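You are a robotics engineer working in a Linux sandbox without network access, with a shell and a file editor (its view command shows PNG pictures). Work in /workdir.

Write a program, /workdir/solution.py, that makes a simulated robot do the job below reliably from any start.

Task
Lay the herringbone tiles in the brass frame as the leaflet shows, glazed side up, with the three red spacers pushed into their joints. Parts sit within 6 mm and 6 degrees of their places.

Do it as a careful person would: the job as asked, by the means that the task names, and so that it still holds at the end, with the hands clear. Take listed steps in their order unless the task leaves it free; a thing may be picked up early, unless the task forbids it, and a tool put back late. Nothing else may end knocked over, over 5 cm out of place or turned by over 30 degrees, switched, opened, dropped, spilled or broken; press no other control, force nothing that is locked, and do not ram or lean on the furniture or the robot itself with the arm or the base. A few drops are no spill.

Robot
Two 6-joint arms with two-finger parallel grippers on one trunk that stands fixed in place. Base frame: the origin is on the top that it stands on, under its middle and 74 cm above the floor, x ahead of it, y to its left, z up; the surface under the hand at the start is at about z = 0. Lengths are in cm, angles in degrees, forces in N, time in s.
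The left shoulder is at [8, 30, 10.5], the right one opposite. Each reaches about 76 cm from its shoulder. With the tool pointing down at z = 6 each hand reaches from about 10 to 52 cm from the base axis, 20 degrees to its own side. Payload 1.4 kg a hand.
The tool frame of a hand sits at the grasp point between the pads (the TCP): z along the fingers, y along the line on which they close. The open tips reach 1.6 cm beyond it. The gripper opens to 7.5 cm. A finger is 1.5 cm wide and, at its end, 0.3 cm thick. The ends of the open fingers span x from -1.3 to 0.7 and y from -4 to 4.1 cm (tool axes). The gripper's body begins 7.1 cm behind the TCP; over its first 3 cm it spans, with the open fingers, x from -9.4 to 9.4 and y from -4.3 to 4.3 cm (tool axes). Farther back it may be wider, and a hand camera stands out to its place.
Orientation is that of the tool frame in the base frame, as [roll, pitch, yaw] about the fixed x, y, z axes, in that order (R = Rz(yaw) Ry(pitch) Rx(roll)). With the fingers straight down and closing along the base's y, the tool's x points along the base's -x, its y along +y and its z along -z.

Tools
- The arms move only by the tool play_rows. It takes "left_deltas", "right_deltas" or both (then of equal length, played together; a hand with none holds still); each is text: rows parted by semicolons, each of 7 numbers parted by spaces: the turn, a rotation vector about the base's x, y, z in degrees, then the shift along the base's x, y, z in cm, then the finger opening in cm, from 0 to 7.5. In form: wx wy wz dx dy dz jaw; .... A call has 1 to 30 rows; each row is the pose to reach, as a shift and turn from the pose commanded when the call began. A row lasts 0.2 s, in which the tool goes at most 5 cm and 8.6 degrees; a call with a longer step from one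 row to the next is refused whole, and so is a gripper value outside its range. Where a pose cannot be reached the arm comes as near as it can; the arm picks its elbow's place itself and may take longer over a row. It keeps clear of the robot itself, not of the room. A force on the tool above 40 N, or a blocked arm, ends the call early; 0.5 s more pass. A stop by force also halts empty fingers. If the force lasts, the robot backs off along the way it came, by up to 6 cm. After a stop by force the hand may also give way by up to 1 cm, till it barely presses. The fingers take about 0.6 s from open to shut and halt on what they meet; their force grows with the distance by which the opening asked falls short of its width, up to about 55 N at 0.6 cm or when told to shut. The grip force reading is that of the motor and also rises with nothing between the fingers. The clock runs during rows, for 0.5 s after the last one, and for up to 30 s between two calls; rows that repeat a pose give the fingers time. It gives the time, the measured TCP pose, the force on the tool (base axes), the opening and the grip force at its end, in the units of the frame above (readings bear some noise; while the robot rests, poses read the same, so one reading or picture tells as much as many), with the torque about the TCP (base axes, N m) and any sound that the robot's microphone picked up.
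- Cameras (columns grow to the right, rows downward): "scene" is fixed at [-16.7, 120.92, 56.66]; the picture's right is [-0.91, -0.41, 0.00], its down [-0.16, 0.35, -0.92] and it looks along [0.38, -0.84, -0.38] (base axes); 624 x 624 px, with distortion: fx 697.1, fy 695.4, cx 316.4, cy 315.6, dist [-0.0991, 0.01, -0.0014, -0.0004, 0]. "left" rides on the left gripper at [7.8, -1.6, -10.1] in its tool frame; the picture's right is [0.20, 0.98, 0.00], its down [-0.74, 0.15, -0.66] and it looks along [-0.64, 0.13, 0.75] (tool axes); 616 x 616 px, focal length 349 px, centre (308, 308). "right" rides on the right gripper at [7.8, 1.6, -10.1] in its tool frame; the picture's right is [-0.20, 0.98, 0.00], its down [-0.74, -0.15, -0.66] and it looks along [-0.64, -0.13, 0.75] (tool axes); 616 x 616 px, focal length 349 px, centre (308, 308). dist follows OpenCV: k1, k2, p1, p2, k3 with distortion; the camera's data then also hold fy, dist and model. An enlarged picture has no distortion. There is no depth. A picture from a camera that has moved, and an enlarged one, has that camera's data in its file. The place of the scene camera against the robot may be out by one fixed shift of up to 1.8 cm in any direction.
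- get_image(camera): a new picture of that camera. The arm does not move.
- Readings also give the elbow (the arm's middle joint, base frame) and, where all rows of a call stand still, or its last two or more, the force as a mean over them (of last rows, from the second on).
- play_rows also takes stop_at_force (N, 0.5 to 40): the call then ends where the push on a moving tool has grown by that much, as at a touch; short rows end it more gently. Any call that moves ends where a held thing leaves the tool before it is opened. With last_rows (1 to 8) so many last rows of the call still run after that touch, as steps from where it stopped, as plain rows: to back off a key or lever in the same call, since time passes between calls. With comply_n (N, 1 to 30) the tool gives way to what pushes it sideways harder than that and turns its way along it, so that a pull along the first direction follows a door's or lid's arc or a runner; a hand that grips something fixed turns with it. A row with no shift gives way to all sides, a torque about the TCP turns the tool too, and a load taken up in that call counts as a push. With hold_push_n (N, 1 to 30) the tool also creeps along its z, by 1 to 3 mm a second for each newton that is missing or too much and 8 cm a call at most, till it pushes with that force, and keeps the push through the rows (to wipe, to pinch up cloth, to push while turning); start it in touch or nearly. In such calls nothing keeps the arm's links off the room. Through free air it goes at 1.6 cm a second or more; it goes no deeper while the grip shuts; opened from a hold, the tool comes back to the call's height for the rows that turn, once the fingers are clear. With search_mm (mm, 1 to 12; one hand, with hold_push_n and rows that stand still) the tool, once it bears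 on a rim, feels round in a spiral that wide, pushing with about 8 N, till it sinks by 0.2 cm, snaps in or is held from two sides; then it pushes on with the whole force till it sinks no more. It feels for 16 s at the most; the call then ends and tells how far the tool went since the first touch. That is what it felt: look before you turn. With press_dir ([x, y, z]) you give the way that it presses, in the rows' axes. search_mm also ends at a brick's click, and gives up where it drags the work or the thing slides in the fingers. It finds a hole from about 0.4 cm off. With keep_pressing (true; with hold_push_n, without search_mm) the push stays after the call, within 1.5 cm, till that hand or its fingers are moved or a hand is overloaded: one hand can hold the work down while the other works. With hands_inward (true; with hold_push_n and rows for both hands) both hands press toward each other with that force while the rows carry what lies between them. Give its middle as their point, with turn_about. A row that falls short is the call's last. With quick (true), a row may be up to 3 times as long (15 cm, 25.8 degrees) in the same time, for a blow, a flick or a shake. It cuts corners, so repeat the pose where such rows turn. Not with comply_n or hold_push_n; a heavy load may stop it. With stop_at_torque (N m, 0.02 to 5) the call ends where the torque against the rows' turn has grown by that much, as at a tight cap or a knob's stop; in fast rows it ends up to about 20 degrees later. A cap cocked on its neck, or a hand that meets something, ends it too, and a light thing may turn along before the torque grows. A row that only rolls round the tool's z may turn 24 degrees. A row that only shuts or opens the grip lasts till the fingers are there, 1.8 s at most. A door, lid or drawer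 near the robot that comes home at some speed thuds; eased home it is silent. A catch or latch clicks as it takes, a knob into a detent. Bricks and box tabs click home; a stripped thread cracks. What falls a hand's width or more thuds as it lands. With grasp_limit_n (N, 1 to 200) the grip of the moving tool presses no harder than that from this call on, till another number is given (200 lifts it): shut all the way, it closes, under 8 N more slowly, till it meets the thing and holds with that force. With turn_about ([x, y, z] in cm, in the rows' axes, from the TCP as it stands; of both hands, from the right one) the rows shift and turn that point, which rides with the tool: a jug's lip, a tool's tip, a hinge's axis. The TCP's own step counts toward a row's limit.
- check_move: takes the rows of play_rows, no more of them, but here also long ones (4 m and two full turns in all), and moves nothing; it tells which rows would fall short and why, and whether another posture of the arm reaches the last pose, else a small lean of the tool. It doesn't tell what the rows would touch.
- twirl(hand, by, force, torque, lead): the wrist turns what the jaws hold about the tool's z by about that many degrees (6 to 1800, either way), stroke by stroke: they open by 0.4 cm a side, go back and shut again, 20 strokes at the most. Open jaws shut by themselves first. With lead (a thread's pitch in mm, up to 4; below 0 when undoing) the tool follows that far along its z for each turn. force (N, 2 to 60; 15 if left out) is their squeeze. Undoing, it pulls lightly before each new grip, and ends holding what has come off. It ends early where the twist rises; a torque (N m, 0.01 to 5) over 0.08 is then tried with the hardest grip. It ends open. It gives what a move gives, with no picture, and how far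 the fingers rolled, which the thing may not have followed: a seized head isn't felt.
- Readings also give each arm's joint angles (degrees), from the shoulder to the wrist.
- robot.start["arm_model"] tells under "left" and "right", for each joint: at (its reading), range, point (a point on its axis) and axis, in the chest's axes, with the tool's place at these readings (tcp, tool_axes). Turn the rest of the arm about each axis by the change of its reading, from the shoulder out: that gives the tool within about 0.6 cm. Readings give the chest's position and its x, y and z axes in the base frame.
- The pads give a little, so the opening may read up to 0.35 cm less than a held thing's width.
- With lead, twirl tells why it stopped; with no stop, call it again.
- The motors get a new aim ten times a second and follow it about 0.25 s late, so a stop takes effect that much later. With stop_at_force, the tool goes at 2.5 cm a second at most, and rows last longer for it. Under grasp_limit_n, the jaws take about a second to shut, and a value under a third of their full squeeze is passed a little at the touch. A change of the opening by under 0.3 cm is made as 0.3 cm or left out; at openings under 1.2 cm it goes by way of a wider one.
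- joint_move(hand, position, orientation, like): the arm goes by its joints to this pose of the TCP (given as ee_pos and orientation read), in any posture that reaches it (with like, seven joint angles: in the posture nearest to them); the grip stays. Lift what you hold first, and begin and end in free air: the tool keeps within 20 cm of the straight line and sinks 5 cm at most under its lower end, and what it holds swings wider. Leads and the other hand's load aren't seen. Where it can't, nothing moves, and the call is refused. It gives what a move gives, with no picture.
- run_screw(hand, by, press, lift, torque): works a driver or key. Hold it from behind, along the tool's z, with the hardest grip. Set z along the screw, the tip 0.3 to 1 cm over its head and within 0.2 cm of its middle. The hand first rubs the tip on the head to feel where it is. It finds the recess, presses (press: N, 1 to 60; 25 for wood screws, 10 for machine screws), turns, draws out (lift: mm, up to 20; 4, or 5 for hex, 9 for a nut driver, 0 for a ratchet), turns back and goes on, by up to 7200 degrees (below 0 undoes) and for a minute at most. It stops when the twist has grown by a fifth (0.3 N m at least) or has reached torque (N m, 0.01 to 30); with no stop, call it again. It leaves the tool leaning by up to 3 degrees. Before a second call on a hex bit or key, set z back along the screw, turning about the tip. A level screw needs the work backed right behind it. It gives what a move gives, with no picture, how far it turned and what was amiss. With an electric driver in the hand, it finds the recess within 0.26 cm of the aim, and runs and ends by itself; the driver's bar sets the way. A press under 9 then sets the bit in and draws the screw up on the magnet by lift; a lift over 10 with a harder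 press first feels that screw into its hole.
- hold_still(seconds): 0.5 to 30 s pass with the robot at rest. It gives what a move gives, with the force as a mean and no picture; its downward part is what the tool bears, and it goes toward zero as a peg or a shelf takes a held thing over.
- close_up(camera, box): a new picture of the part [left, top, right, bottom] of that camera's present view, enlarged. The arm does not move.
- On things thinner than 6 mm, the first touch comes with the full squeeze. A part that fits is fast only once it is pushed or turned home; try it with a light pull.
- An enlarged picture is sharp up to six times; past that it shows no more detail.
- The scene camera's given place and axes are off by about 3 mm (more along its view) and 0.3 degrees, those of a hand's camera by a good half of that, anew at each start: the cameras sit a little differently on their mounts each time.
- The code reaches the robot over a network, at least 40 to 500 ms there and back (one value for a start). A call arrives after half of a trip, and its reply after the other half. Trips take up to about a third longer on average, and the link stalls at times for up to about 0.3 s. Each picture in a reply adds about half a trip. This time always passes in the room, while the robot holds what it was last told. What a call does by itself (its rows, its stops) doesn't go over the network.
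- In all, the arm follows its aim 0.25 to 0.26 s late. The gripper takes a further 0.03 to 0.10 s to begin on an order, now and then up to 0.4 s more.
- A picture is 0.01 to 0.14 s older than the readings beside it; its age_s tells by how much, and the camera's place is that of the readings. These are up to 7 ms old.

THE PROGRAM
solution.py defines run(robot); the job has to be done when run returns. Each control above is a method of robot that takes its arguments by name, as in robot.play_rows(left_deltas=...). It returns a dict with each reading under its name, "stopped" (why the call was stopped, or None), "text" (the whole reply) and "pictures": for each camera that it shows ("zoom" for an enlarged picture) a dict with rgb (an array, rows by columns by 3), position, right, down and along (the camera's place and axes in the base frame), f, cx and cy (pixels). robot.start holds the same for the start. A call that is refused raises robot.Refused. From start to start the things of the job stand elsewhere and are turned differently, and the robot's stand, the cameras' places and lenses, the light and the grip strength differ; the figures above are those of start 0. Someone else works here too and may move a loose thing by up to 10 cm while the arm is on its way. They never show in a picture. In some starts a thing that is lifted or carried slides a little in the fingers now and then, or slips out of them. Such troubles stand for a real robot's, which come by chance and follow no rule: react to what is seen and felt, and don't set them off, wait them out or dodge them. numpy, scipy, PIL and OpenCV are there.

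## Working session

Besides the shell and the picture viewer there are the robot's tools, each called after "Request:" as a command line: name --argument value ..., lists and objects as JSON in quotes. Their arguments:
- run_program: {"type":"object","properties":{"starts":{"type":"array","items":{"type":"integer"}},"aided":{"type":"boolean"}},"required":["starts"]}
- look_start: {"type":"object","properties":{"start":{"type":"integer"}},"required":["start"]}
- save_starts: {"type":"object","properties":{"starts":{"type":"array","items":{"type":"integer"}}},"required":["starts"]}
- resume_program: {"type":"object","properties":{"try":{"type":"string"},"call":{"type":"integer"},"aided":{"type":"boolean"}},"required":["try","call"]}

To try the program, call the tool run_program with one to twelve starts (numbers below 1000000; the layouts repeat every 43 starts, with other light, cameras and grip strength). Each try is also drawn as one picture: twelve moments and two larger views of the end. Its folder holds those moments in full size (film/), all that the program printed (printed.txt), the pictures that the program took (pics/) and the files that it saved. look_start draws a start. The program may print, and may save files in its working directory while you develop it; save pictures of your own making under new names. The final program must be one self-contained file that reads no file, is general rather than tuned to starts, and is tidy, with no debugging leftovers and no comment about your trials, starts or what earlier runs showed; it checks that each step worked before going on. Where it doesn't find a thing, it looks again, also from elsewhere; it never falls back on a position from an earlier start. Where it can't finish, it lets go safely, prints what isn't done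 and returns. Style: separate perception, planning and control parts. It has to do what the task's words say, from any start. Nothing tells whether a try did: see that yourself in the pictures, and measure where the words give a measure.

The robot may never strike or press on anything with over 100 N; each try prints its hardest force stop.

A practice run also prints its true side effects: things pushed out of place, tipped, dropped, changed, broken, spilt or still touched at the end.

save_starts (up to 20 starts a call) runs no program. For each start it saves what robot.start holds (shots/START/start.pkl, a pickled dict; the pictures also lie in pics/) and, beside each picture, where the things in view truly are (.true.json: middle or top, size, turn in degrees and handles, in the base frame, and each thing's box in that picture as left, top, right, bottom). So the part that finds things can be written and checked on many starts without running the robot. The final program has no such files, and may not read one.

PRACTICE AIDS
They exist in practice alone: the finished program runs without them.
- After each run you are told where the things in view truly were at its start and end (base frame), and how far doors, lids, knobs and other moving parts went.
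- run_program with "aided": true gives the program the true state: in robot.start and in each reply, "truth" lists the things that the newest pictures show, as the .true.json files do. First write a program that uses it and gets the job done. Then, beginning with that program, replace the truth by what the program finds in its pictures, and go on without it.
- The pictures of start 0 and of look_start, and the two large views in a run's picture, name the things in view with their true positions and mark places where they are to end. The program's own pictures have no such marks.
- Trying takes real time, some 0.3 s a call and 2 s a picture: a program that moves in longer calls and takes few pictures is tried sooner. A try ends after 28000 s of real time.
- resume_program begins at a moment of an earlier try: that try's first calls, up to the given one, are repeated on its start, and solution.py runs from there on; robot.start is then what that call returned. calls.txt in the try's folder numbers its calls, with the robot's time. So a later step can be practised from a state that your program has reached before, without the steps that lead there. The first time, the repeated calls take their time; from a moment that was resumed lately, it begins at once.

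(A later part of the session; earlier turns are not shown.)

```bash
cd /workdir; cat src/p6_clearance.py src/p7_transfers.py
```

```text
# ======================================================================================
# Planning: keeping clear, ways and viewpoints
# ======================================================================================

ROBOT_BOXES = [Box(Pose([-1.0, 0, 20]), (5.8, 5.0, 20))] + [
    Box(Pose([4.6, 30.0 * sign, 3.0]), (5.0, 10.6, 3.0)) for sign in SIGN.values()]
LEAST_JOINT_MARGIN = 2.5
HOVER = 4.5


@lru_cache
def gripper_probes(side, gap):
    """Points on the gripper and its camera, in the tool's axes, and the room that each needs."""
    points = []
    for z in (TIP, 1.3, 1.0, 0.6, 0.1, -0.6, -1.4, -2.4, -3.6, -5.0, -6.6):
        low, high, thick = (np.interp(-z, -FINGER[:, 0], FINGER[:, k]) for k in (1, 2, 3))
        sides = [gap / 2 + thick] + [gap / 2] * (z > -1)
        points.append(grid(np.linspace(low, high, 4 if z > -3 else 6), sides + [-y for y in sides], [z]))
    points.append(grid(np.linspace(-9.4, 1.2, 6), np.linspace(-4.3, 4.3, 5), [-7.1, -10.1]))
    points.append(nominal_mount(side).apply(grid([-2.1, 0, 2.1], [-2.1, 0, 2.1], [0, -2.4])))
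    points = np.vstack(points)
    return points, np.interp(-points[:, 2], [-1.0, 0, 3, 7], [0.12, 0.15, 0.4, 0.7])


class Room:
    """The free space for one arm: its calibration and what stands in its way."""

    def __init__(self, side, world, angles, without=()):
        self.side, self.calibration = side, world.belief.calibration[side]
        self.boxes = world.obstacles(without) + ROBOT_BOXES
        self.failures = [pose for name, pose in world.failures if name == side]
        other = next(name for name in SIGN if name != side)
        hand = Box(tool_pose(other, angles[other]) @ Pose([0.3, 0, -6.0]), (10.5, 5.0, 8.0))
        self.other_arm = [hand] + [Box(Pose(centre), [0.8 * radius] * 3)
                                   for centre, radius in zip(*arm_balls(other, angles[other]))]

    def margin(self, poses):
        return joint_margin(self.calibration.angles_for(poses))

    def bad_record(self, poses):
        """A cost for tool poses like those from which a step has failed before."""
        return sum(3.0 * (norm(poses.p - failed.p) < 2) * (np.abs(poses.R - failed.R).max((-1, -2)) < 0.25)
                   for failed in self.failures)

    def clearance(self, poses, gap, load=None, with_other_arm=False):
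        """The room to spare, at each of an array of tool poses; negative where something touches."""
        probes, needs = gripper_probes(self.side, gap)
        centres, radii = arm_balls(self.side, self.calibration.angles_for(poses))
        hand = poses.apply(probes)
        folded = (norm(hand[:, -80:, None] - centres[:, None, :8]) - radii[:8]).min((1, 2))
        points = np.concatenate([hand, centres[:, 4:]] + ([] if load is None else [poses.apply(load)]), 1)
        needs = np.r_[needs, radii[4:] + 0.5, np.zeros(points.shape[1] - len(needs) - len(radii) + 4)]
        spare = np.minimum((points[..., 2] - needs).min(1), folded + 0.5)
        low, high = (points - needs[:, None]).min(1), (points + needs[:, None]).max(1)
        for box in self.boxes + self.other_arm * with_other_arm:
            corners = box.corners
            near = ((low < corners.max(0) + 3) & (high > corners.min(0) - 3)).all(1)
            if near.any():
                spare[near] = np.minimum(spare[near], (box.distance(points[near]) - needs).min(1))
        return np.minimum(spare, 3.0)

    def column_clearance(self, pose, gap):
        """The room to spare on the way straight down to a pose."""
        return self.clearance(pose.shifted(UP * np.array([[0], [0.7], [1.5], [3], [HOVER]])), gap).min()

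    def route(self, start, goal, gap, load=None):
        """Joint readings along a clear way from a posture to a tool pose, or None."""
        end = self.calibration.angles_for(goal)
        if joint_margin(end) < 0.5:
            return None
        ends = self.clearance(self.calibration.true_pose(np.array([start, end])), gap, load, True)
        wanted, best = min(1.2, ends.min() - 0.15), (-0.3, None)
        for stops in self.detours(start, end):
            if joint_margin(np.array(stops[1:])).min() < 0.5:
                continue
            way = np.vstack([sweep(self.side, a, b) for a, b in zip(stops, stops[1:])])
            spare = self.clearance(self.calibration.true_pose(way), gap, load, True).min()
            if spare >= wanted:
                return way
            best = max(best, (spare, way), key=lambda rated: rated[0])
        return best[1]

    def detours(self, start, end):
        def lifted(q, height):
            return joint_angles(self.side, tool_pose(self.side, q).raised(height))

        def tucked(q, radius=24):
            return np.r_[q[0], joint_angles(self.side, polar_pose(self.side, 0, radius, 16, 0, 10))[1:5], q[5]]

        yield [start, end]
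        for first, last in ((3, 0), (0, 3), (3, 3), (7, 7)):
            yield [start, lifted(start, first), lifted(end, last), end]
        for height, radius in ((0, 24), (3, 24), (3, 32), (3, 17)):
            up, over = lifted(start, height), lifted(end, height)
            yield [start, up, tucked(start, radius), over, end]
            yield [start, up, tucked(end, radius), over, end]
            yield [start, up, tucked(start, radius), tucked(end, radius), over, end]
        middle = (start + end) / 2
        for radius, height, lean, turn in grid([24, 32, 16, 40], [12, 20], [0, 25], [0, -25, 25]):
            between = joint_angles(self.side, polar_pose(self.side, 0, radius, height, 0, lean))
            yield [start, lifted(start, 2), np.r_[middle[0] + turn, between[1:5], middle[5]], lifted(end, 2), end]


def sweep(side, start, end):
    """Postures between two, in which the tool's height and reach change evenly."""
    first, last = tool_pose(side, start), tool_pose(side, end)
    count = int(max(np.abs(end - start).max() / 3, norm(last.p - first.p) / 1.5)) + 1
    share = np.linspace(0, 1, count + 1)[1:, None]
    plain = start + share * (end - start)
    turret = about_z(-SIGN[side] * np.r_[start[0], plain[:, 0]])
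    a, b = (first.p - shoulder(side)) @ turret[0], (last.p - shoulder(side)) @ turret[-1]
    places = shoulder(side) + (turret[1:] @ (a + share * (b - a))[..., None])[..., 0]
    even = joint_angles(side, Pose(places, tool_pose(side, plain).R))
    return even if joint_margin(even).min() > 0.5 and np.abs(even - plain).max() < 40 else plain


@lru_cache
def open_view(side):
    """A hand's camera in the tool's axes, and where its picture shows past the open fingers."""
    camera, mask = Camera(nominal_mount(side), 35.0, (31, 31)), np.zeros((62, 62), np.uint8)
    for hull in gripper_hulls(WIDE_OPEN):
        fill_hull(mask, camera, hull)
    mask[[0, 1, -2, -1]], mask[:, [0, 1, -2, -1]] = 1, 1
    return camera, (mask == 0).astype(np.uint8)


def viewpoints(rooms, points, avoid=(), favourite=None):
    """Arms and tool poses, best first, from which points show; avoid lists camera places tried."""
    middle, options = points.mean(0), []
    for side, room in rooms.items():
        ahead, z, yaw, lean = grid([-22, -14, -8, -3, 1, 4, 7], [6.5, 10, 14], np.arange(-105, 106, 35), [0, 15, 30]).T
        turned = heading(middle - shoulder(side)) + yaw
        places = middle + about_z(turned)[:, :, 0] * ahead[:, None] + UP * (z + 0.1 * lean)[:, None]
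        poses = Pose(places, hand_turn(turned, lean))
        camera, shown = open_view(side)
        pixels, depth = camera.project(poses.inverse.apply(points))
        eyes = (poses @ camera.pose).p
        cost = (norm(eyes - middle) / 10 + np.maximum(angle_between(eyes - middle, UP) - 30, 0) / 14 + np.abs(yaw) / 200
                + 4 * (1 - (sample(shown, pixels, 0) * (depth > 3)).mean(1)) + 0.8 * (side != favourite)
                + room.bad_record(poses)
                + sum(3 * np.exp(-(angle_between(eyes - middle, eye - middle) / 25) ** 2) for eye in avoid))
        options += [(cost[k], side, poses[k], eyes[k]) for k in np.flatnonzero(room.margin(poses) > 5)]
    for _, side, pose, eye in sorted(options, key=lambda option: option[0]):
        tall = [box for box in rooms[side].boxes if box.corners[:, 2].max() > 6]
        if (not any(box.hides(eye, points).mean() > 0.3 for box in tall)
                and rooms[side].clearance(Pose.stack([pose]), WIDE_OPEN)[0] > 1.5):
            yield side, pose

# ======================================================================================
# Planning: grasps and transfers
# ======================================================================================

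GRIP_DEPTH = 0.55
TILE_OPENINGS, TILE_RELEASE = (6.4, 5.8, 5.35), 5.35
SPACER_OPENINGS, SPACER_RELEASE = (3.4, 2.6), 3.2
# A spacer whose knob can't be taken is gripped anyhow, with the fingers this wide to begin with.
ROUGH_OPENING = 4.6

# A grasp is the tool's pose in the thing's axes; lean is its angle from square to the thing.
Hold = namedtuple("Hold", "side grasp lean opening cost")
# The target is the thing's pose as it is let go; final tells whether that is at its goal.
Transfer = namedtuple("Transfer", "hold target final cost")


@lru_cache
def tile_grasps(long):
    """Grasps across a tile's width, with their leans and costs."""
    yaw, lean, offset = grid([0, 180] if long else [0, 90, 180, 270], [0, 8, 16, 24, 32, 40, -10, -22],
                             [0, -1.5, 1.5, -2.8, 2.8] if long else [0, -0.9, 0.9]).T
    turns = hand_turn(yaw, lean)
    corners = Pose(R=turns).apply(grid(FINGER[0, 1:3], [0], [TIP]))
    places = about_z(yaw)[:, :, 0] * offset[:, None] - corners.mean(1)
    places[:, 2] = -GRIP_DEPTH - np.abs(lean) / 400 - corners[:, :, 2].min(1)
    return Pose(places, turns), lean, np.where(lean < 0, -lean / 12, (lean / 20) ** 2) + np.abs(offset) * 0.9


@lru_cache
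def spacer_grasps():
    """Grasps across a spacer's knob, as low as the flange allows, with their leans and costs."""
    leans = np.array([0, 15, 30, 42, 56, 68, 78, 90, 104, -15, -30, -45, -60, -70, -80, -92, -104])
    finger = gripper_probes("left", 2 * Spacer.KNOB)[0]
    places = []
    for lean in leans:
        turn = hand_turn(0.0, lean)
        pad = turn @ [0.1, 0, TIP - (0.5 if abs(lean) < 50 else 0.35)]
        near = finger @ turn.T - pad
        places.append(UP * max(1.15, 0.55 - near[norm(near[:, :2]) < Spacer.FLANGE + 0.1, 2].min()) - pad)
    yaw, k = grid(np.arange(0, 360, 10), np.arange(len(leans))).T
    lean = leans[k.astype(int)]
    return Pose(R=about_z(yaw)) @ Pose(np.array(places)[k.astype(int)], hand_turn(0.0, lean)), lean, np.abs(lean) / 30


def strain(room, poses):
    """A cost for tool poses that lie near the joints' ends, or have let a step down before."""
    hovers = poses.raised(HOVER)
    margin = np.minimum(room.margin(poses), room.margin(hovers))
    cost = np.maximum(16 - margin, 0) ** 2 / 80 + room.bad_record(hovers)
    return np.where(margin > LEAST_JOINT_MARGIN, cost, np.inf)


def clear_holds(room, pose, grasps, leans, costs, openings, angles):
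    """Those of some grasps that an arm can take on a thing at a pose."""
    tools, holds = pose @ grasps, []
    costs = costs + strain(room, tools)
    if angles:
        away = np.abs(room.calibration.angles_for(tools.raised(HOVER)) - angles[room.side]).max(1)
        costs = costs + np.minimum(away, 14) / 14
    left = np.flatnonzero(np.isfinite(costs) & (tools.R[:, 2, 2] < -0.55))
    for rank, opening in enumerate(openings):
        if not len(left):
            break
        spare = np.min([room.clearance(tools[left].raised(height), opening) for height in (0, 1.2, HOVER)], 0)
        holds += [Hold(room.side, grasps[k], leans[k], opening, costs[k] + 0.7 * rank + 3 * max(0.15 - room_left, 0))
                  for k, room_left in zip(left, spare) if room_left >= 0]
        left = left[spare < 0]
    return holds


def find_holds(rooms, thing, pose, angles=None):
    """The ways to take a thing that lies at a pose; with the arms' angles, near ones cost less."""
    kind = (*tile_grasps(thing.long), TILE_OPENINGS) if isinstance(thing, Tile) else (*spacer_grasps(), SPACER_OPENINGS)
    return [hold for room in rooms.values() for hold in clear_holds(room, pose, *kind, angles)]


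def rough_holds(rooms, spacer, angles):
    """Ways to take a spacer across its middle, however it lies; their lean is from the vertical."""
    yaw, lean = grid(np.arange(0, 360, 15), [0, 12, 22, 30, 37, 43, -15]).T
    turns = hand_turn(yaw, lean)
    tips = Pose(R=turns).apply(grid(FINGER[0, 1:3], [0], [TIP]))
    bottom = spacer.pose.apply(spacer.hull)[:, 2].min()
    places = spacer.middle - turns @ [0, 0, TIP - 0.8]
    places[:, 2] = max(bottom, 0) + 0.35 - tips[:, :, 2].min(1)
    grasps = spacer.pose.inverse @ Pose(places, turns)
    return [hold for room in rooms.values()
            for hold in clear_holds(room, spacer.pose, grasps, lean, 16 + np.abs(lean) / 30, [ROUGH_OPENING], angles)]


def release_pose(room, thing, grasp, goal, most_drop=0.8):
    """The lowest pose of a thing above its goal at which the fingers can open, or None."""
    tile = isinstance(thing, Tile)
    drops, opening = (np.arange(0.04, most_drop, 0.04), TILE_RELEASE) if tile else (np.zeros(1), SPACER_RELEASE)
    tools = (goal @ grasp).shifted(drops[:, None] * UP)
    free = np.flatnonzero(room.clearance(tools, opening) >= -0.02)
    if len(free) and room.column_clearance(tools[free[0]], opening) >= -0.02:
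        return goal.raised(drops[free[0]])
    return None


def direct_transfer(rooms, thing, holds, goals):
    """The best way to take a thing straight to one of its goal's equivalent poses, or None."""
    options = []
    for side, room in rooms.items():
        own = [hold for hold in holds if hold.side == side and -32 < hold.lean < 26 and hold.opening != ROUGH_OPENING]
        for goal in goals if own else []:
            strains = strain(room, goal @ Pose.stack([hold.grasp for hold in own]))
            options += [(hold.cost + extra, hold, goal) for hold, extra in zip(own, strains) if np.isfinite(extra)]
    for cost, hold, goal in sorted(options, key=lambda option: option[0])[:60]:
        if target := release_pose(rooms[hold.side], thing, hold.grasp, goal):
            return Transfer(hold, target, True, cost)
    return None


def free_spots(world, thing):
    """Places on the bare table, and how much room there is around each."""
    spots = grid(np.arange(6, 52, 2.0), np.arange(-60, 61, 2.0), [0.5])
    room = np.min([box.distance(spots) for box in world.obstacles([thing]) + ROBOT_BOXES], 0)
    inside = np.array([cv2.pointPolygonTest(world.table, (x, y), True) for x, y, _ in spots])
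    room = np.minimum(room, inside + 3)
    return spots[room > 2.8] * [1, 1, 0], room[room > 2.8]


def footprint_room(room, thing, pose):
    """The distance from a thing at a pose to the nearest other thing, save what it lies on."""
    points = pose.apply(thing.hull)
    bottom = points[..., 2].min() + 0.15
    return np.min([box.distance(points).min(-1) for box in room.boxes if box.corners[:, 2].max() > bottom], 0)


def resting_choices(thing, hold):
    """The leans of the tool at which a held thing can be set down, with a cost for each.

    A spacer that is let go at under about 50 degrees rights itself; else it has to be laid down.
    """
    if isinstance(thing, Tile) or hold.opening == ROUGH_OPENING:
        return [(np.clip(hold.lean, -22, 43), 0.0)]
    leans = np.clip(hold.lean, [-26, -15, 0, 0], [38, 30, 20, 8])
    choices = {lean: abs(hold.lean - lean) / 18 for lean in leans if abs(hold.lean - lean) < 53}
    lying = hold.lean - np.sign(hold.lean) * 108
    return list(choices.items()) + [(lying, 6.0)] * bool(-26 < lying < 42)


def toppled(spacer, pose):
    """The pose in which a spacer comes to rest when it is let go on the table."""
    points, down = spacer.hull - Spacer.MIDDLE, unit(-pose.R[2] - [0.05, 0, 0])
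    for _ in range(200):
        lowest = points[np.argmax(points @ down)]
        down = unit(down - 0.01 * unit(lowest - (lowest @ down) * down))
    down = pose.R @ down
    return set_down(spacer, pose.p * [1, 1, 0], rotation(unit(np.cross(down, -UP)) * angle_between(down, -UP)) @ pose.R)


def onward_cost(rooms, thing, pose, goals):
    """What it will take to bring a thing to its goal, once it is let go at a pose."""
    holds = find_holds(rooms, thing, pose if isinstance(thing, Tile) else toppled(thing, pose))
    direct = direct_transfer(rooms, thing, holds, goals)
    return min(direct.cost if direct else np.inf, 14 + min([hold.cost for hold in holds], default=16))


def staging_options(world, rooms, thing, holds, goals):
    """Holds and poses for setting a thing down on the table, each with a first guess of its cost."""
    spots, space = free_spots(world, thing)
    reach = {side: norm(spots[:, :2] - shoulder(side)[:2]) for side in SIGN}
    stretch = {side: norm(goals[0].p[:2] - shoulder(side)[:2]) for side in SIGN}
    onward = np.min([np.maximum(np.abs(reach[side] - 31) - 7, 0) ** 2 / 30 + np.maximum(stretch[side] - 44, 0) ** 2 / 25
                     for side in SIGN], 0)
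    onward = onward + np.maximum((7.5 if isinstance(thing, Tile) and thing.long else 6.0) - space, 0) * 0.6
    options = []
    for side, room in rooms.items() if len(spots) else []:
        kinds = {}
        for hold in sorted((hold for hold in holds if hold.side == side), key=lambda hold: -hold.cost):
            kinds[hold.lean, hold.opening == ROUGH_OPENING] = hold
        near = np.argsort(onward + np.maximum(reach[side] - 44, 0) / 4 + np.maximum(24 - reach[side], 0) / 4)[:120]
        k, turn = grid(near, np.arange(-90, 91, 30)).T
        k = k.astype(int)
        yaw = heading(spots[k] - shoulder(side)) + turn
        for hold in kinds.values():
            for lean, extra in resting_choices(thing, hold):
                poses = set_down(thing, spots[k], hand_turn(yaw, lean) @ hold.grasp.R.T)
                cost = hold.cost + extra + onward[k] + strain(room, poses @ hold.grasp) + np.abs(turn) / 200
                best = [i for each in np.unique(turn) for i in np.argsort(np.where(turn == each, cost, np.inf))[:25]]
                options += [(cost[i], hold, poses[i]) for i in best if np.isfinite(cost[i])]
    return sorted(options, key=lambda option: option[0])


def staged_transfer(world, rooms, thing, holds, goals):
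    """The best way to set a thing down where it can be taken up better, or None."""
    tile, tried = isinstance(thing, Tile), []
    best = Transfer(None, None, False, np.inf)
    for cost, hold, pose in staging_options(world, rooms, thing, holds, goals)[:1500]:
        if len(tried) > 11 or cost + 6 > best.cost:
            break
        room, opening = rooms[hold.side], TILE_OPENINGS[0] if tile else max(hold.opening, SPACER_OPENINGS[0])
        if (any(norm(pose.p - old.p) < 9 and np.abs(pose.R - old.R).max() < 0.35 for old in tried)
                or footprint_room(room, thing, pose) < (1.2 if tile else 1.8)
                or room.column_clearance(pose @ hold.grasp, opening) < 0):
            continue
        tried.append(pose)
        cost += 4 + onward_cost(rooms, thing, pose, goals)
        best = min(best, Transfer(hold, pose, False, cost), key=lambda transfer: transfer.cost)
    return best if tried else None


def set_down(thing, spots, turns):
    """Poses of a thing that just touch the table at some spots."""
    lowest = Pose(R=turns).apply(thing.hull)[..., 2].min(-1)
    return Pose(spots + UP * (0.05 - lowest)[..., None], turns)


def plan_transfer(world, rooms, thing, angles, goals, final=True):
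    """The next move of a thing on the way to its goal, or only to a handy place; None if there is none."""
    holds = find_holds(rooms, thing, thing.pose, angles)
    direct = direct_transfer(rooms, thing, holds, goals) if final else None
    if direct and direct.cost < 6.5:
        return direct
    if isinstance(thing, Spacer):
        holds += rough_holds(rooms, thing, angles)
    staged = staged_transfer(world, rooms, thing, holds, goals)
    return min(filter(None, (direct, staged)), key=lambda transfer: transfer.cost, default=None)


def present_hold(side, thing, opening):
    """The hold on a thing whose pose is given in the tool's axes."""
    grasp = thing.pose.inverse
    return Hold(side, grasp, np.degrees(np.arctan2(-grasp.R[2, 0], -grasp.R[2, 2])), opening, 0.0)


# ======================================================================================
# Planning: sliding a tile under the fingertips, and fitting parts into their gaps
# ======================================================================================

SLIDE_OPENING = 2.0
# Touch is the tool's pose in the tile's axes; the target is the tile's pose at the end.
Slide = namedtuple("Slide", "side touch target cost")


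def touches(side, tile):
    """Tool poses with both fingertips on a tile's face, in the tile's axes, and their costs."""
    x, y, turn, lean = grid([0, -2, 2, -3.3, 3.3] if tile.long else [0, -0.9, 0.9], [0, -0.9, 0.9],
                            [0, -25, 25, -60, 60, -90, 90], [0, 14, 26, 36, 44]).T
    turns = hand_turn(heading(tile.pose.p - shoulder(side)) + turn - tile.pose.yaw, lean)
    corners = Pose(R=turns).apply(grid(FINGER[0, 1:3], [0], [TIP]))
    lowest = np.where((lean > 0)[:, None], corners[np.arange(len(x)), corners[:, :, 2].argmin(1)], corners.mean(1))
    return Pose(np.stack([x, y, 0 * x], 1) - lowest, turns), np.hypot(x, y) / 2 + np.abs(turn) / 100 + lean / 30


def plan_slide(rooms, tile, targets, costs):
    """The best way to slide a tile to one of some poses, or None."""
    options = []
    for side, room in rooms.items():
        touch, cost = touches(side, tile)
        cost = cost + strain(room, tile.pose @ touch)
        usable = np.flatnonzero(np.isfinite(cost))
        options += [Slide(side, touch[k], target, cost[k] + extra + more) for target, extra in zip(targets, costs)
                    for k, more in zip(usable, strain(room, target @ touch[usable])) if np.isfinite(more)]
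    for slide in sorted(options, key=lambda option: option.cost)[:300]:
        start, end = tile.pose @ slide.touch, slide.target @ slide.touch
        way = Pose.stack([start.nudged(share * start.step_to(end)).raised(0.15) for share in np.linspace(0, 1, 5)])
        room = rooms[slide.side]
        if room.clearance(way, SLIDE_OPENING).min() > 0 and room.column_clearance(way[0], SLIDE_OPENING) > 0:
            return slide
    return None


def plan_fetch(rooms, tile):
    """A slide that brings a tile which can't be grasped nearer and into the open, or None."""
    room = rooms["left"]
    way, length = grid(np.arange(0, 360, 20), [2.5, 5, 8, 11]).T
    shifts = about_z(way)[:, :, 0] * length[:, None]
    start = footprint_room(room, tile, tile.pose)
    passing = np.min([footprint_room(room, tile, tile.pose.shifted(shifts * share))
                      for share in np.linspace(0.125, 1, 8)], 0)

    def drawback(poses):
        reach = np.min([norm((poses.p - shoulder(side))[..., :2]) for side in SIGN], 0)
        return np.maximum(np.abs(reach - 31) - 10, 0) + 2 * np.maximum(2.5 - footprint_room(room, tile, poses), 0)

    targets = tile.pose.shifted(shifts)
    gain = drawback(tile.pose) - drawback(targets)
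    useful = np.flatnonzero((passing > min(start - 0.05, 0.4)) & (gain > 0.8))
    useful = useful[np.argsort(-gain[useful])[:12]]
    return plan_slide(rooms, tile, targets[useful], length[useful] / 10 - gain[useful]) if len(useful) else None


def centred(pose, points, boxes):
    """The pose near a given one at which some points keep farthest from the boxes all round."""
    def moved(step):
        return pose.nudged(np.array([step[0], step[1], 0, 0, 0, step[2]]))

    def misfit(step):
        placed = moved(step).apply(points)
        return np.concatenate([np.exp(-box.distance(placed) / 0.24) for box in near] + [step * [1.0, 1.0, 0.12]])

    near = [box for box in boxes if box.distance(pose.apply(points)).min() < 1]
    return moved(least_squares(misfit, np.zeros(3), bounds=([-0.3, -0.3, -3], [0.3, 0.3, 3]), diff_step=1e-3).x)


class Panel:
    """The pattern in the frame: the parts' places, and which parts lie in them."""
    SHIFT, TURN = 0.52, 5.2

    def __init__(self, world):
        self.world = world

    def nominal(self, place):
        return self.world.frame.pose @ cell_pose(place.row, place.column, LAID_TOP, place.yaw)

    @staticmethod
    def outline(place):
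        """The points of a part that have to pass between its neighbours."""
        if isinstance(place, Junction):
            return np.vstack([grid([0], [-0.9, -0.6, 0.6, 0.9], [-0.4]), grid([0.6, 0.9], [0], [-0.4])])
        return Tile(place.colour, place.long, None).edges().points[1::3] * [1, 1, 0] - UP * 0.6

    def goal(self, place):
        """A part's pose, set midway between its neighbours as they lie."""
        laid = {tile.slot: tile for tile in self.world.tiles if tile.slot}
        boxes = [box for slot in SLOTS if slot != place
                 for box in (laid.get(slot) or Tile(slot.colour, slot.long, self.nominal(slot))).boxes()]
        return centred(self.nominal(place), self.outline(place), boxes + self.world.frame.boxes()[:4])

    def goals(self, place):
        """The poses that a part's symmetry makes equal to its goal."""
        period = 360 if isinstance(place, Junction) else 180 if place.long else 90
        goal = self.goal(place)
        return [goal @ Pose(R=about_z(yaw)) for yaw in np.arange(0.0, 360, period)]

    def goal_like(self, place, pose):
        """The one of a place's equal goals that is turned most like a pose."""
        return min(self.goals(place), key=lambda goal: norm(goal.step_to(pose)[3:]))

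    def offset(self, thing, place):
        """The step from a place to a part, in the place's axes."""
        nominal = self.nominal(place)
        return Pose().step_to(nominal.inverse @ (thing.aligned(nominal) if isinstance(thing, Tile) else thing.pose))

    def near(self, thing, place, shift, turn):
        if isinstance(thing, Tile) != isinstance(place, Slot) or (isinstance(thing, Tile) and not thing.like(place)):
            return False
        offset = self.offset(thing, place)
        return norm(offset[:2]) < shift and abs(offset[5]) < turn

    def take_stock(self):
        """Notes for each part the place in which it lies."""
        for tile in self.world.tiles:
            lies_flat = tile.flat and abs(tile.pose.p[2] - LAID_TOP) < 0.2
            tile.slot = next((slot for slot in SLOTS if lies_flat and self.near(tile, slot, self.SHIFT, self.TURN)), None)
        for spacer in self.world.spacers:
            stands = spacer.measured and spacer.pose.tilt < 8 and spacer.pose.p[2] < LAID_TOP + 0.35
            spacer.junction = next((junction for junction in JUNCTIONS
                                    if stands and self.near(spacer, junction, 0.6, 12)), None)

    def empty(self, places):
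        taken = [tile.slot for tile in self.world.tiles] + [spacer.junction for spacer in self.world.spacers]
        return [place for place in places if place not in taken]

    def crooked(self, tile):
        """Whether a laid tile takes up so much of a joint that its neighbour may not fit."""
        step = Pose().step_to(self.goal(tile.slot).inverse @ tile.aligned(self.nominal(tile.slot)))
        return (np.abs(step[:2]) + np.radians(abs(step[5])) * tile.half[1::-1]).max() > 0.27

    def hindrances(self, place):
        """The laid tiles that leave a place too little room, and would not once set straight."""
        points = self.goal(place).apply(self.outline(place))
        least, gains = 0.085 if isinstance(place, Junction) else 0.15, {}
        for tile in self.world.tiles:
            gap = tile.boxes()[0].distance(points).min()
            if tile.slot and gap < least:
                gains[tile] = tile.boxes(self.goal(tile.slot))[0].distance(points).min() - gap
        return [tile for tile in sorted(gains, key=gains.get, reverse=True) if gains[tile] > 0.05]

    def over_frame(self, thing):
        local = self.world.frame.pose.local(thing.pose.apply(thing.hull))
        return np.abs(local[:, :2]).max(1).min() < RIM_OUTER + 0.6

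    def missing(self):
        """The kinds of parts of which the map has too few."""
        kinds = [str(Tile(slot.colour, slot.long, None)) for slot in SLOTS] + ["spacer"] * len(JUNCTIONS)
        known = [str(thing) for thing in self.world.things]
        return sorted({kind for kind in kinds if known.count(kind) < kinds.count(kind)})
```

```bash
cd /workdir; cat src/p8_control.py src/p9_hands.py
```

```text
# ======================================================================================
# Control
# ======================================================================================

class Setback(Exception):
    """A step that didn't work out; the job looks again and plans anew."""


def call(robot, control, **arguments):
    try:
        return getattr(robot, control)(**arguments)
    except robot.Refused as refusal:
        raise Setback(f"{control} was refused ({refusal})") from refusal


class Arm:
    """One arm. Poses given to it are true ones; it steers by the difference from its readings.

    The soft joints trail the command. That lag is made up for only as far as friction explains
    it, so that an arm that has met something doesn't wind up against it.
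    """
    ROW_SHIFT, ROW_TURN, MOST_ROWS = 3.6, 7.0, 24
    FRICTION_SHIFT, FRICTION_TURN = 0.6, 1.0

    def __init__(self, robot, side, world):
        self.robot, self.side, self.world = robot, side, world
        self.optics = Optics(side)
        self.jaw, self.held, self.hold, self.parked = WIDE_OPEN, None, None, False
        self.residual = np.zeros(6)
        self.read(robot.start)
        self.command = self.reading

    def read(self, reply):
        turn = Rotation.from_euler("xyz", reply[f"{self.side}_orientation"], degrees=True).as_matrix()
        self.reading = Pose(reply[f"{self.side}_ee_pos"], turn)
        self.q = joint_angles(self.side, self.reading)
        self.gap = reply[f"{self.side}_finger_gap"]
        self.force = np.array(reply[f"{self.side}_wrist_force"])

    @property
    def calibration(self):
        return self.world.belief.calibration[self.side]

    @property
    def tool(self):
        """The true pose of the tool, as the readings and the last picture tell it."""
        return self.calibration.true_pose(self.q).nudged(self.residual)

    def seen_at(self, tool):
        self.residual = self.calibration.true_pose(self.q).step_to(tool)

    @property
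    def lag(self):
        return self.reading.step_to(self.command)

    @property
    def friction_lag(self):
        lag = self.lag.reshape(2, 3)
        most = np.array([self.FRICTION_SHIFT, self.FRICTION_TURN])
        return (unit(lag) * np.minimum(norm(lag), most)[:, None]).ravel()

    def play(self, commands, jaw=None, **options):
        """Plays a row for each commanded pose; it is a setback if the robot stops early."""
        self.jaw, self.parked = self.jaw if jaw is None else jaw, False
        steps = [self.command.step_to(command) for command in commands]
        rows = "; ".join(" ".join(f"{value:.3f}" for value in (*step[3:], *step[:3], self.jaw)) for step in steps)
        reply = call(self.robot, "play_rows", **{f"{self.side}_deltas": rows}, **options)
        self.read(reply)
        stopped = reply["stopped"] or next((key for key in reply if "out of reach" in key), None)
        self.command = self.reading if stopped else commands[-1]
        if stopped:
            raise Setback(f"the {self.side} arm stopped ({stopped})")

    def follow(self, way, jaw=None, pace=1.0):
        """Goes along joint readings through free air, setting off and arriving gently."""
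        way = np.vstack([joint_angles(self.side, self.command), way])
        poses = tool_pose(self.side, way)
        lengths = [max(norm(step[:3]) / self.ROW_SHIFT, norm(step[3:]) / self.ROW_TURN, 1e-6)
                   for step in (poses[k].step_to(poses[k + 1]) for k in range(len(way) - 1))]
        marks = np.r_[0, np.cumsum(lengths)] / pace
        speeds = np.ones(int(np.ceil(marks[-1] + 1.0)))
        speeds[[0, -1]] = 0.5
        times = np.cumsum(speeds) / speeds.sum() * marks[-1]
        postures = np.stack([np.interp(times, marks, joint) for joint in way.T], 1)
        for part in np.array_split(postures, -(-len(postures) // self.MOST_ROWS)):
            self.play(list(tool_pose(self.side, part)), jaw)
            if norm(self.lag[:3]) > 2.5:
                raise Setback(f"the {self.side} arm is held up on its way")
        self.command = self.reading.nudged(self.friction_lag)

    def reading_for(self, target):
        return tool_pose(self.side, self.calibration.angles_for(target.nudged(-self.residual)))

    def ramp(self, step, count, jaw=None):
        """Moves the command by a step in some rows, and waits a row for the tool."""
        shares = np.r_[np.linspace(0, 1, min(int(count) + 1, self.MOST_ROWS) + 1)[1:], 1]
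        self.play([self.command.nudged(share * step) for share in shares], jaw)

    def glide(self, target, jaw=None, pace=1.0):
        """Goes straight to a pose."""
        step = self.command.step_to(self.reading_for(target).nudged(self.friction_lag))
        self.ramp(step, max(norm(step[:3]) / 1.5, norm(step[3:]) / 5) / pace, jaw)

    def error(self, target):
        """How far the fingertips are from where a pose has them, and the turn that is missing."""
        step = self.tool.step_to(target)
        return target.apply(UP * TIP) - self.tool.apply(UP * TIP), step[3:]

    def settle(self, target, tolerance=0.05, tries=4):
        """Works against the joints' friction till the tool is at a pose."""
        for _ in range(tries):
            shift, turn = self.error(target)
            if norm(shift) < tolerance and norm(turn) < 8 * tolerance:
                break
            self.glide(target)

    def set_jaw(self, jaw, **options):
        self.play([self.command], jaw, **options)

    def push(self, shift, turn=(0.0, 0.0, 0.0)):
        """Moves the command slowly by a step, whatever the tool does."""
        self.ramp(np.r_[shift, turn], max(norm(shift) / 0.6, norm(turn) / 3))

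    def ease_off(self):
        """Takes back the part of the command that only presses on something."""
        if norm(self.lag[:3]) > 0.45:
            self.push(*(-self.lag * (1 - 0.2 / norm(self.lag[:3]))).reshape(2, 3))


class Rig:
    """The robot as a whole: moves that keep clear of things, and pictures that go into the map."""
    PARK = (60, 11, 15, 25, 10)

    def __init__(self, robot, world):
        self.robot, self.world = robot, world
        self.arms = {side: Arm(robot, side, world) for side in SIGN}
        self.aim = None

    @property
    def angles(self):
        return {side: arm.q for side, arm in self.arms.items()}

    def room(self, side, without=()):
        return Room(side, self.world, self.angles, without)

    def rooms(self, without=()):
        return {side: self.room(side, without) for side in SIGN}

    def travel(self, arm, target, jaw=None):
        """Takes an arm to a pose in free air, with the other one out of the way."""
        self.aim = (arm.side, target)
        for other in self.arms.values():
            if other is not arm:
                self.park(other)
        self.move(arm, target, jaw)

    def move(self, arm, target, jaw=None):
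        load = np.vstack([box.corners for box in arm.held.boxes()]) if arm.held else None
        way = self.room(arm.side).route(arm.q, target, round(arm.gap, 1) if arm.held else WIDE_OPEN, load)
        if way is None:
            raise Setback(f"no clear way for the {arm.side} arm")
        if np.abs(way[-1] - arm.q).max() > 12:
            arm.residual = np.zeros(6)
        arm.follow(way, jaw, 0.75 if arm.held else 1.0)

    def park(self, arm):
        if not arm.parked:
            self.move(arm, arm.calibration.true_pose(joint_angles(arm.side, polar_pose(arm.side, *self.PARK))))
            arm.parked = True

    def picture(self, arm):
        data = call(self.robot, "get_image", camera=arm.side)["pictures"][arm.side]
        return Picture(data, arm.optics, self.angles, arm.gap)

    def enlarged(self, arm, camera, point, half):
        """An enlarged picture of the surroundings, half cm each way, of a point."""
        centre, depth = camera.project(point)
        size = 2 * camera.centre.mean()
        reach = np.clip(half * camera.f / depth, size / 12, size / 3)
        centre = np.clip(centre, reach, size - reach)
        box = [int(value) for value in (*(centre - reach), *(centre + reach))]
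        data = call(self.robot, "close_up", camera=arm.side, box=box)["pictures"]["zoom"]
        return Picture(data, arm.optics, self.angles, arm.gap)

    def look(self, arm, picture=None):
        """Takes a picture into the map; gives its view and the things seen in it."""
        view, seen = self.world.digest(picture or self.picture(arm), arm.held)
        arm.seen_at(view.tool)
        return view, seen

# ======================================================================================
# Control: taking, setting down and pushing things
# ======================================================================================

class Hands:
    """The handling steps; each checks its outcome and raises a Setback if it has failed."""
    SLIDE_PRESS = 0.55
    FULL_GRIP, LIGHT_GRIP = 200, 8
    # A tile drops between fingers that are barely open, which keeps it from drifting sideways.
    GUIDING = TILE_WIDTH + 0.18
    # Where to feel for the joint, about the spot at which the pictures have it.
    PECKS = [(0, 0), (0.14, 0.14), (-0.14, -0.14), (0.14, -0.14), (-0.14, 0.14),
             (0.28, 0), (-0.28, 0), (0, 0.28), (0, -0.28)]

    def __init__(self, rig):
        self.rig, self.world = rig, rig.world

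    def inspect(self, arm, thing):
        """Measures a resting thing from where the arm is; tells whether it showed well enough."""
        view, seen = self.rig.look(arm)
        if isinstance(thing, Tile) or thing not in seen:
            return thing in seen
        enlarged = self.rig.enlarged(arm, view.camera, thing.middle, 2.9)
        return self.world.measure_spacer(thing, view_of(enlarged, view.tool))

    def withdraw(self, arm, height=HOVER):
        """Goes straight up, or as far as the joints allow."""
        room = self.rig.room(arm.side)
        rise = next((rise for rise in (height, height * 0.7) if room.margin(arm.tool.raised(rise)) > 1), height * 0.4)
        arm.glide(arm.tool.raised(rise))

    def pick(self, arm, thing, hold):
        """Takes a thing from the hover above it."""
        tile, rough = isinstance(thing, Tile), hold.opening == ROUGH_OPENING
        above = 1.3 if tile else 2.6 if rough else 1.9
        arm.glide((thing.pose @ hold.grasp).raised(above + 0.1), hold.opening)
        if tile and hold.opening < TILE_OPENINGS[0]:
            self.rig.look(arm)
        grasp = thing.pose @ hold.grasp
        arm.settle(grasp.raised(above), 0.1, tries=2)
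        arm.glide(grasp, pace=0.5)
        arm.settle(grasp, 0.07, tries=2)
        note("pick: down", arm.error(grasp), arm.force)  #DEV
        if norm(arm.error(grasp)[0]) > 0.25:
            self.world.disturb(thing)
            raise Setback(f"the fingers met something on their way down to the {thing}")
        arm.set_jaw(0.0, grasp_limit_n=self.LIGHT_GRIP if rough else self.FULL_GRIP)
        note("pick: shut", arm.error(grasp), arm.gap)  #DEV
        if not self.fits(arm.gap, thing, hold):
            arm.set_jaw(hold.opening)
            self.world.disturb(thing)
            raise Setback(f"the fingers didn't close on the {thing}")
        self.world.take_off(thing)
        thing.pose = arm.tool.inverse @ thing.pose
        arm.held, arm.hold = thing, hold
        arm.glide(arm.tool.raised(0.8), pace=0.4)
        self.check_grip(arm)
        self.withdraw(arm, HOVER - 0.8)
        self.check_grip(arm)

    @staticmethod
    def fits(gap, thing, hold):
        """Whether the opening of the shut fingers is that of a good grip on a thing."""
        if hold.opening == ROUGH_OPENING:
            return 0.9 < gap < 3.4
        width = TILE_WIDTH if isinstance(thing, Tile) else 2 * Spacer.KNOB
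        return width - 0.42 < gap < width + 0.15

    def check_grip(self, arm):
        if not self.fits(arm.gap, arm.held, arm.hold):
            raise Setback(f"the {arm.held} has slipped in the fingers")

    def look_holding(self, arm):
        """Measures the held thing and the surroundings; tells whether the thing showed."""
        self.check_grip(arm)
        picture, thing = self.rig.picture(arm), arm.held
        if isinstance(thing, Tile):
            measured = measure_held_tile(picture, thing)
        else:
            measured = measure_held_spacer(self.rig.enlarged(arm, picture.camera(Pose()), thing.middle, 2.6), thing)
        self.rig.look(arm, picture)
        note("held", measured, thing.pose.p, rotation_vector(thing.pose.R @ DOWN), "residual", arm.residual)  #DEV
        return measured

    def let_go(self, arm, *openings):
        arm.ease_off()
        thing = arm.held
        arm.held, thing.pose = None, arm.tool @ thing.pose
        self.world.put_on(thing)
        for opening in openings:
            arm.set_jaw(opening)
        arm.glide(arm.tool.raised(1.0), pace=0.5)
        self.withdraw(arm, HOVER - 1.0)

    def abandon(self, arm):
        """Opens the fingers after the held thing has got away from them."""
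        self.world.lose(arm.held, arm.tool.p)
        arm.held = None
        arm.set_jaw(TILE_RELEASE)

    def carry(self, arm, target):
        self.rig.travel(arm, (target @ arm.held.pose.inverse).raised(HOVER))
        self.check_grip(arm)

    def set_aside(self, arm, target):
        """Sets the held thing down on the table."""
        thing, tile = arm.held, isinstance(arm.held, Tile)
        self.carry(arm, target)
        self.look_holding(arm)
        room = self.rig.room(arm.side)
        if not tile:
            target = set_down(thing, target.p * [1, 1, 0], arm.tool.R @ thing.pose.R)
        tool = target @ thing.pose.inverse
        opening = TILE_OPENINGS[1] if tile else max(arm.hold.opening, SPACER_OPENINGS[0])
        spare = room.clearance(Pose.stack([tool]), opening)[0]
        if footprint_room(room, thing, target) < 0.6 or room.margin(tool) < 1 or spare < -0.6:
            raise Setback(f"there is no room for the {thing} at the chosen place")
        tool = tool.raised(max(-spare - 0.1, 0))
        arm.glide(tool.raised(0.8))
        arm.glide(tool, pace=0.4)
        self.check_grip(arm)
        self.let_go(arm, opening)

    def lower_and_leave(self, arm):
        """Sets the held thing down on whatever lies under it."""
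        points = (arm.tool @ arm.held.pose).apply(arm.held.hull)
        arm.glide(arm.tool.raised(0.1 - (points[:, 2] - self.world.ground(points)).min()), pace=0.5)
        self.let_go(arm, arm.gap + 1.0)

    def slide(self, arm, tile, touch, goal):
        """Slides a tile under the fingertips, from the hover above it; goal gives its aim.

        The soft arm winds up by about a centimetre before the tile follows, so it goes by sight.
        """
        def missing():
            return tile.aligned(goal()).step_to(goal()) * [1, 1, 0, 0, 0, 1]

        arm.glide((tile.pose @ touch).raised(0.9), SLIDE_OPENING)
        if tile not in self.rig.look(arm)[1]:
            raise Setback(f"the {tile} doesn't show under the fingers")
        arm.settle((tile.pose @ touch).raised(0.5), 0.15, tries=2)
        arm.glide(tile.pose @ touch, pace=0.5)
        arm.push(-UP * self.SLIDE_PRESS)
        note("slide: down", arm.error(tile.pose @ touch), arm.lag[:3], arm.force)  #DEV
        slack = unit(missing()[:3]) * 0.4
        for _ in range(12):
            step = missing()
            note("slide", step, arm.lag[:3], arm.force, tile.pose.p)  #DEV
            if (norm(step[:2]) < 0.07 and abs(step[5]) < 0.9) or norm(arm.lag[:2]) > 2.5:
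                break
            grip = arm.tool.inverse @ tile.pose
            move = arm.tool.step_to(tile.pose.nudged(step) @ grip.inverse)
            arm.push(move[:3] + slack, move[3:])
            slack = 0
            tile.pose = tile.pose.nudged(tile.pose.step_to(arm.tool @ grip) * [1, 1, 0, 0, 0, 1])
            self.world.disturb(tile)
            if tile not in self.rig.look(arm)[1]:
                break
        arm.push(-arm.lag[:3] * [0.8, 0.8, 0], -0.8 * arm.lag[3:])
        arm.ease_off()
        self.withdraw(arm)
        self.world.disturb(tile)

    def lay(self, arm, target, goal):
        """Lowers the held tile into its place; goal gives that place as the map has it."""
        tile = arm.held
        self.carry(arm, target)

        def aim():
            """The tool's pose for letting go, and the height of the tile's face at that."""
            if not self.look_holding(arm):
                raise Setback(f"the {tile} doesn't show between the fingers")
            room = self.rig.room(arm.side)
            release = release_pose(room, tile, tile.pose.inverse, goal(), most_drop=1.0)
            if release is None or room.margin(release @ tile.pose.inverse) < 1:
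                raise Setback(f"the {tile} can't be laid as it is held")
            return release @ tile.pose.inverse, release.p[2]

        def align(level, tolerance):
            """Brings the tile over its place at a level; tells whether it got down that far."""
            for _ in range(4):
                tool, release = aim()
                pose = tool.raised(max(level - release, 0))
                shift, turn = arm.error(pose)
                note("lay: align", round(level, 2), shift, turn, arm.lag[:3])  #DEV
                if shift[2] < -0.3 and arm.lag[2] < -0.55:
                    return False
                if norm(shift[:2]) < tolerance and abs(turn[2]) < 8 * tolerance and abs(shift[2]) < 0.15:
                    break
                arm.settle(pose, tolerance / 2, tries=3)
            return True

        over, inside = LAID_TOP + TILE_THICK + 0.35, LAID_TOP + 0.25
        for _ in range(2):
            tool, release = aim()
            arm.glide(tool.raised(over - release))
            align(over, 0.09)
            arm.glide(arm.tool.raised(max(inside, release) - (arm.tool @ tile.pose).p[2]), pace=0.3)
            if align(inside, 0.08):
                break
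            self.withdraw(arm, 2.5)
        else:
            raise Setback(f"the {tile} doesn't go down into its place")
        if release < inside:
            arm.glide(arm.tool.raised(release - inside), pace=0.3)
        self.let_go(arm, self.GUIDING, TILE_RELEASE)

    def insert(self, arm, target, goal):
        """Feels the held spacer's blades into their joint and pushes them home."""
        spacer, above = arm.held, Spacer.BLADE + 0.25
        self.carry(arm, target)

        def aim(offset=(0, 0)):
            if not (self.look_holding(arm) and spacer.turn_known):
                raise Setback("the spacer doesn't show between the fingers")
            tool = goal() @ Pose([*offset, 0]) @ spacer.pose.inverse
            room = self.rig.room(arm.side)
            if room.margin(tool) < 1 or room.clearance(Pose.stack([tool]), SPACER_RELEASE)[0] < -0.2:
                raise Setback("the spacer can't be put in as it is held")
            return tool

        tool = aim()
        arm.glide(tool.raised(above + 0.8))
        for offset in self.PECKS:
            arm.glide(tool.raised(above), pace=0.5)
            for _ in range(4):
                tool = aim(offset)
                shift, turn = arm.error(tool.raised(above))
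                note("insert: above", offset, shift, turn)  #DEV
                arm.settle(tool.raised(above), 0.04)
                if norm(shift[:2]) < 0.1 and norm(turn) < 1.5:
                    break
            for height in (0.6, 0.25, -0.3):
                arm.glide(tool.raised(height), pace=0.3)
                note("insert: down", height, arm.error(tool), arm.force, arm.lag[:3])  #DEV
            if arm.error(tool)[0][2] > -0.5:
                break
            arm.ease_off()
        else:
            raise Setback("the spacer doesn't find its joint")
        self.press_home(arm, tool)
        if self.look_holding(arm) and (arm.tool @ spacer.pose).p[2] > LAID_TOP + 0.3:
            raise Setback("the spacer doesn't go all the way into its joint")
        self.let_go(arm, SPACER_RELEASE)

    @staticmethod
    def press_home(arm, tool):
        """Presses down firmly, and harder while the tool stays above a pose."""
        for _ in range(9):
            arm.push(-UP * 0.5)
            note("insert: press", arm.error(tool), arm.force, arm.lag[:3])  #DEV
            seated = arm.error(tool)[0][2] > -0.12
            if -arm.lag[2] > (1.7 if seated else 4.0) or arm.force[2] > 26:
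                break
        arm.ease_off()
```

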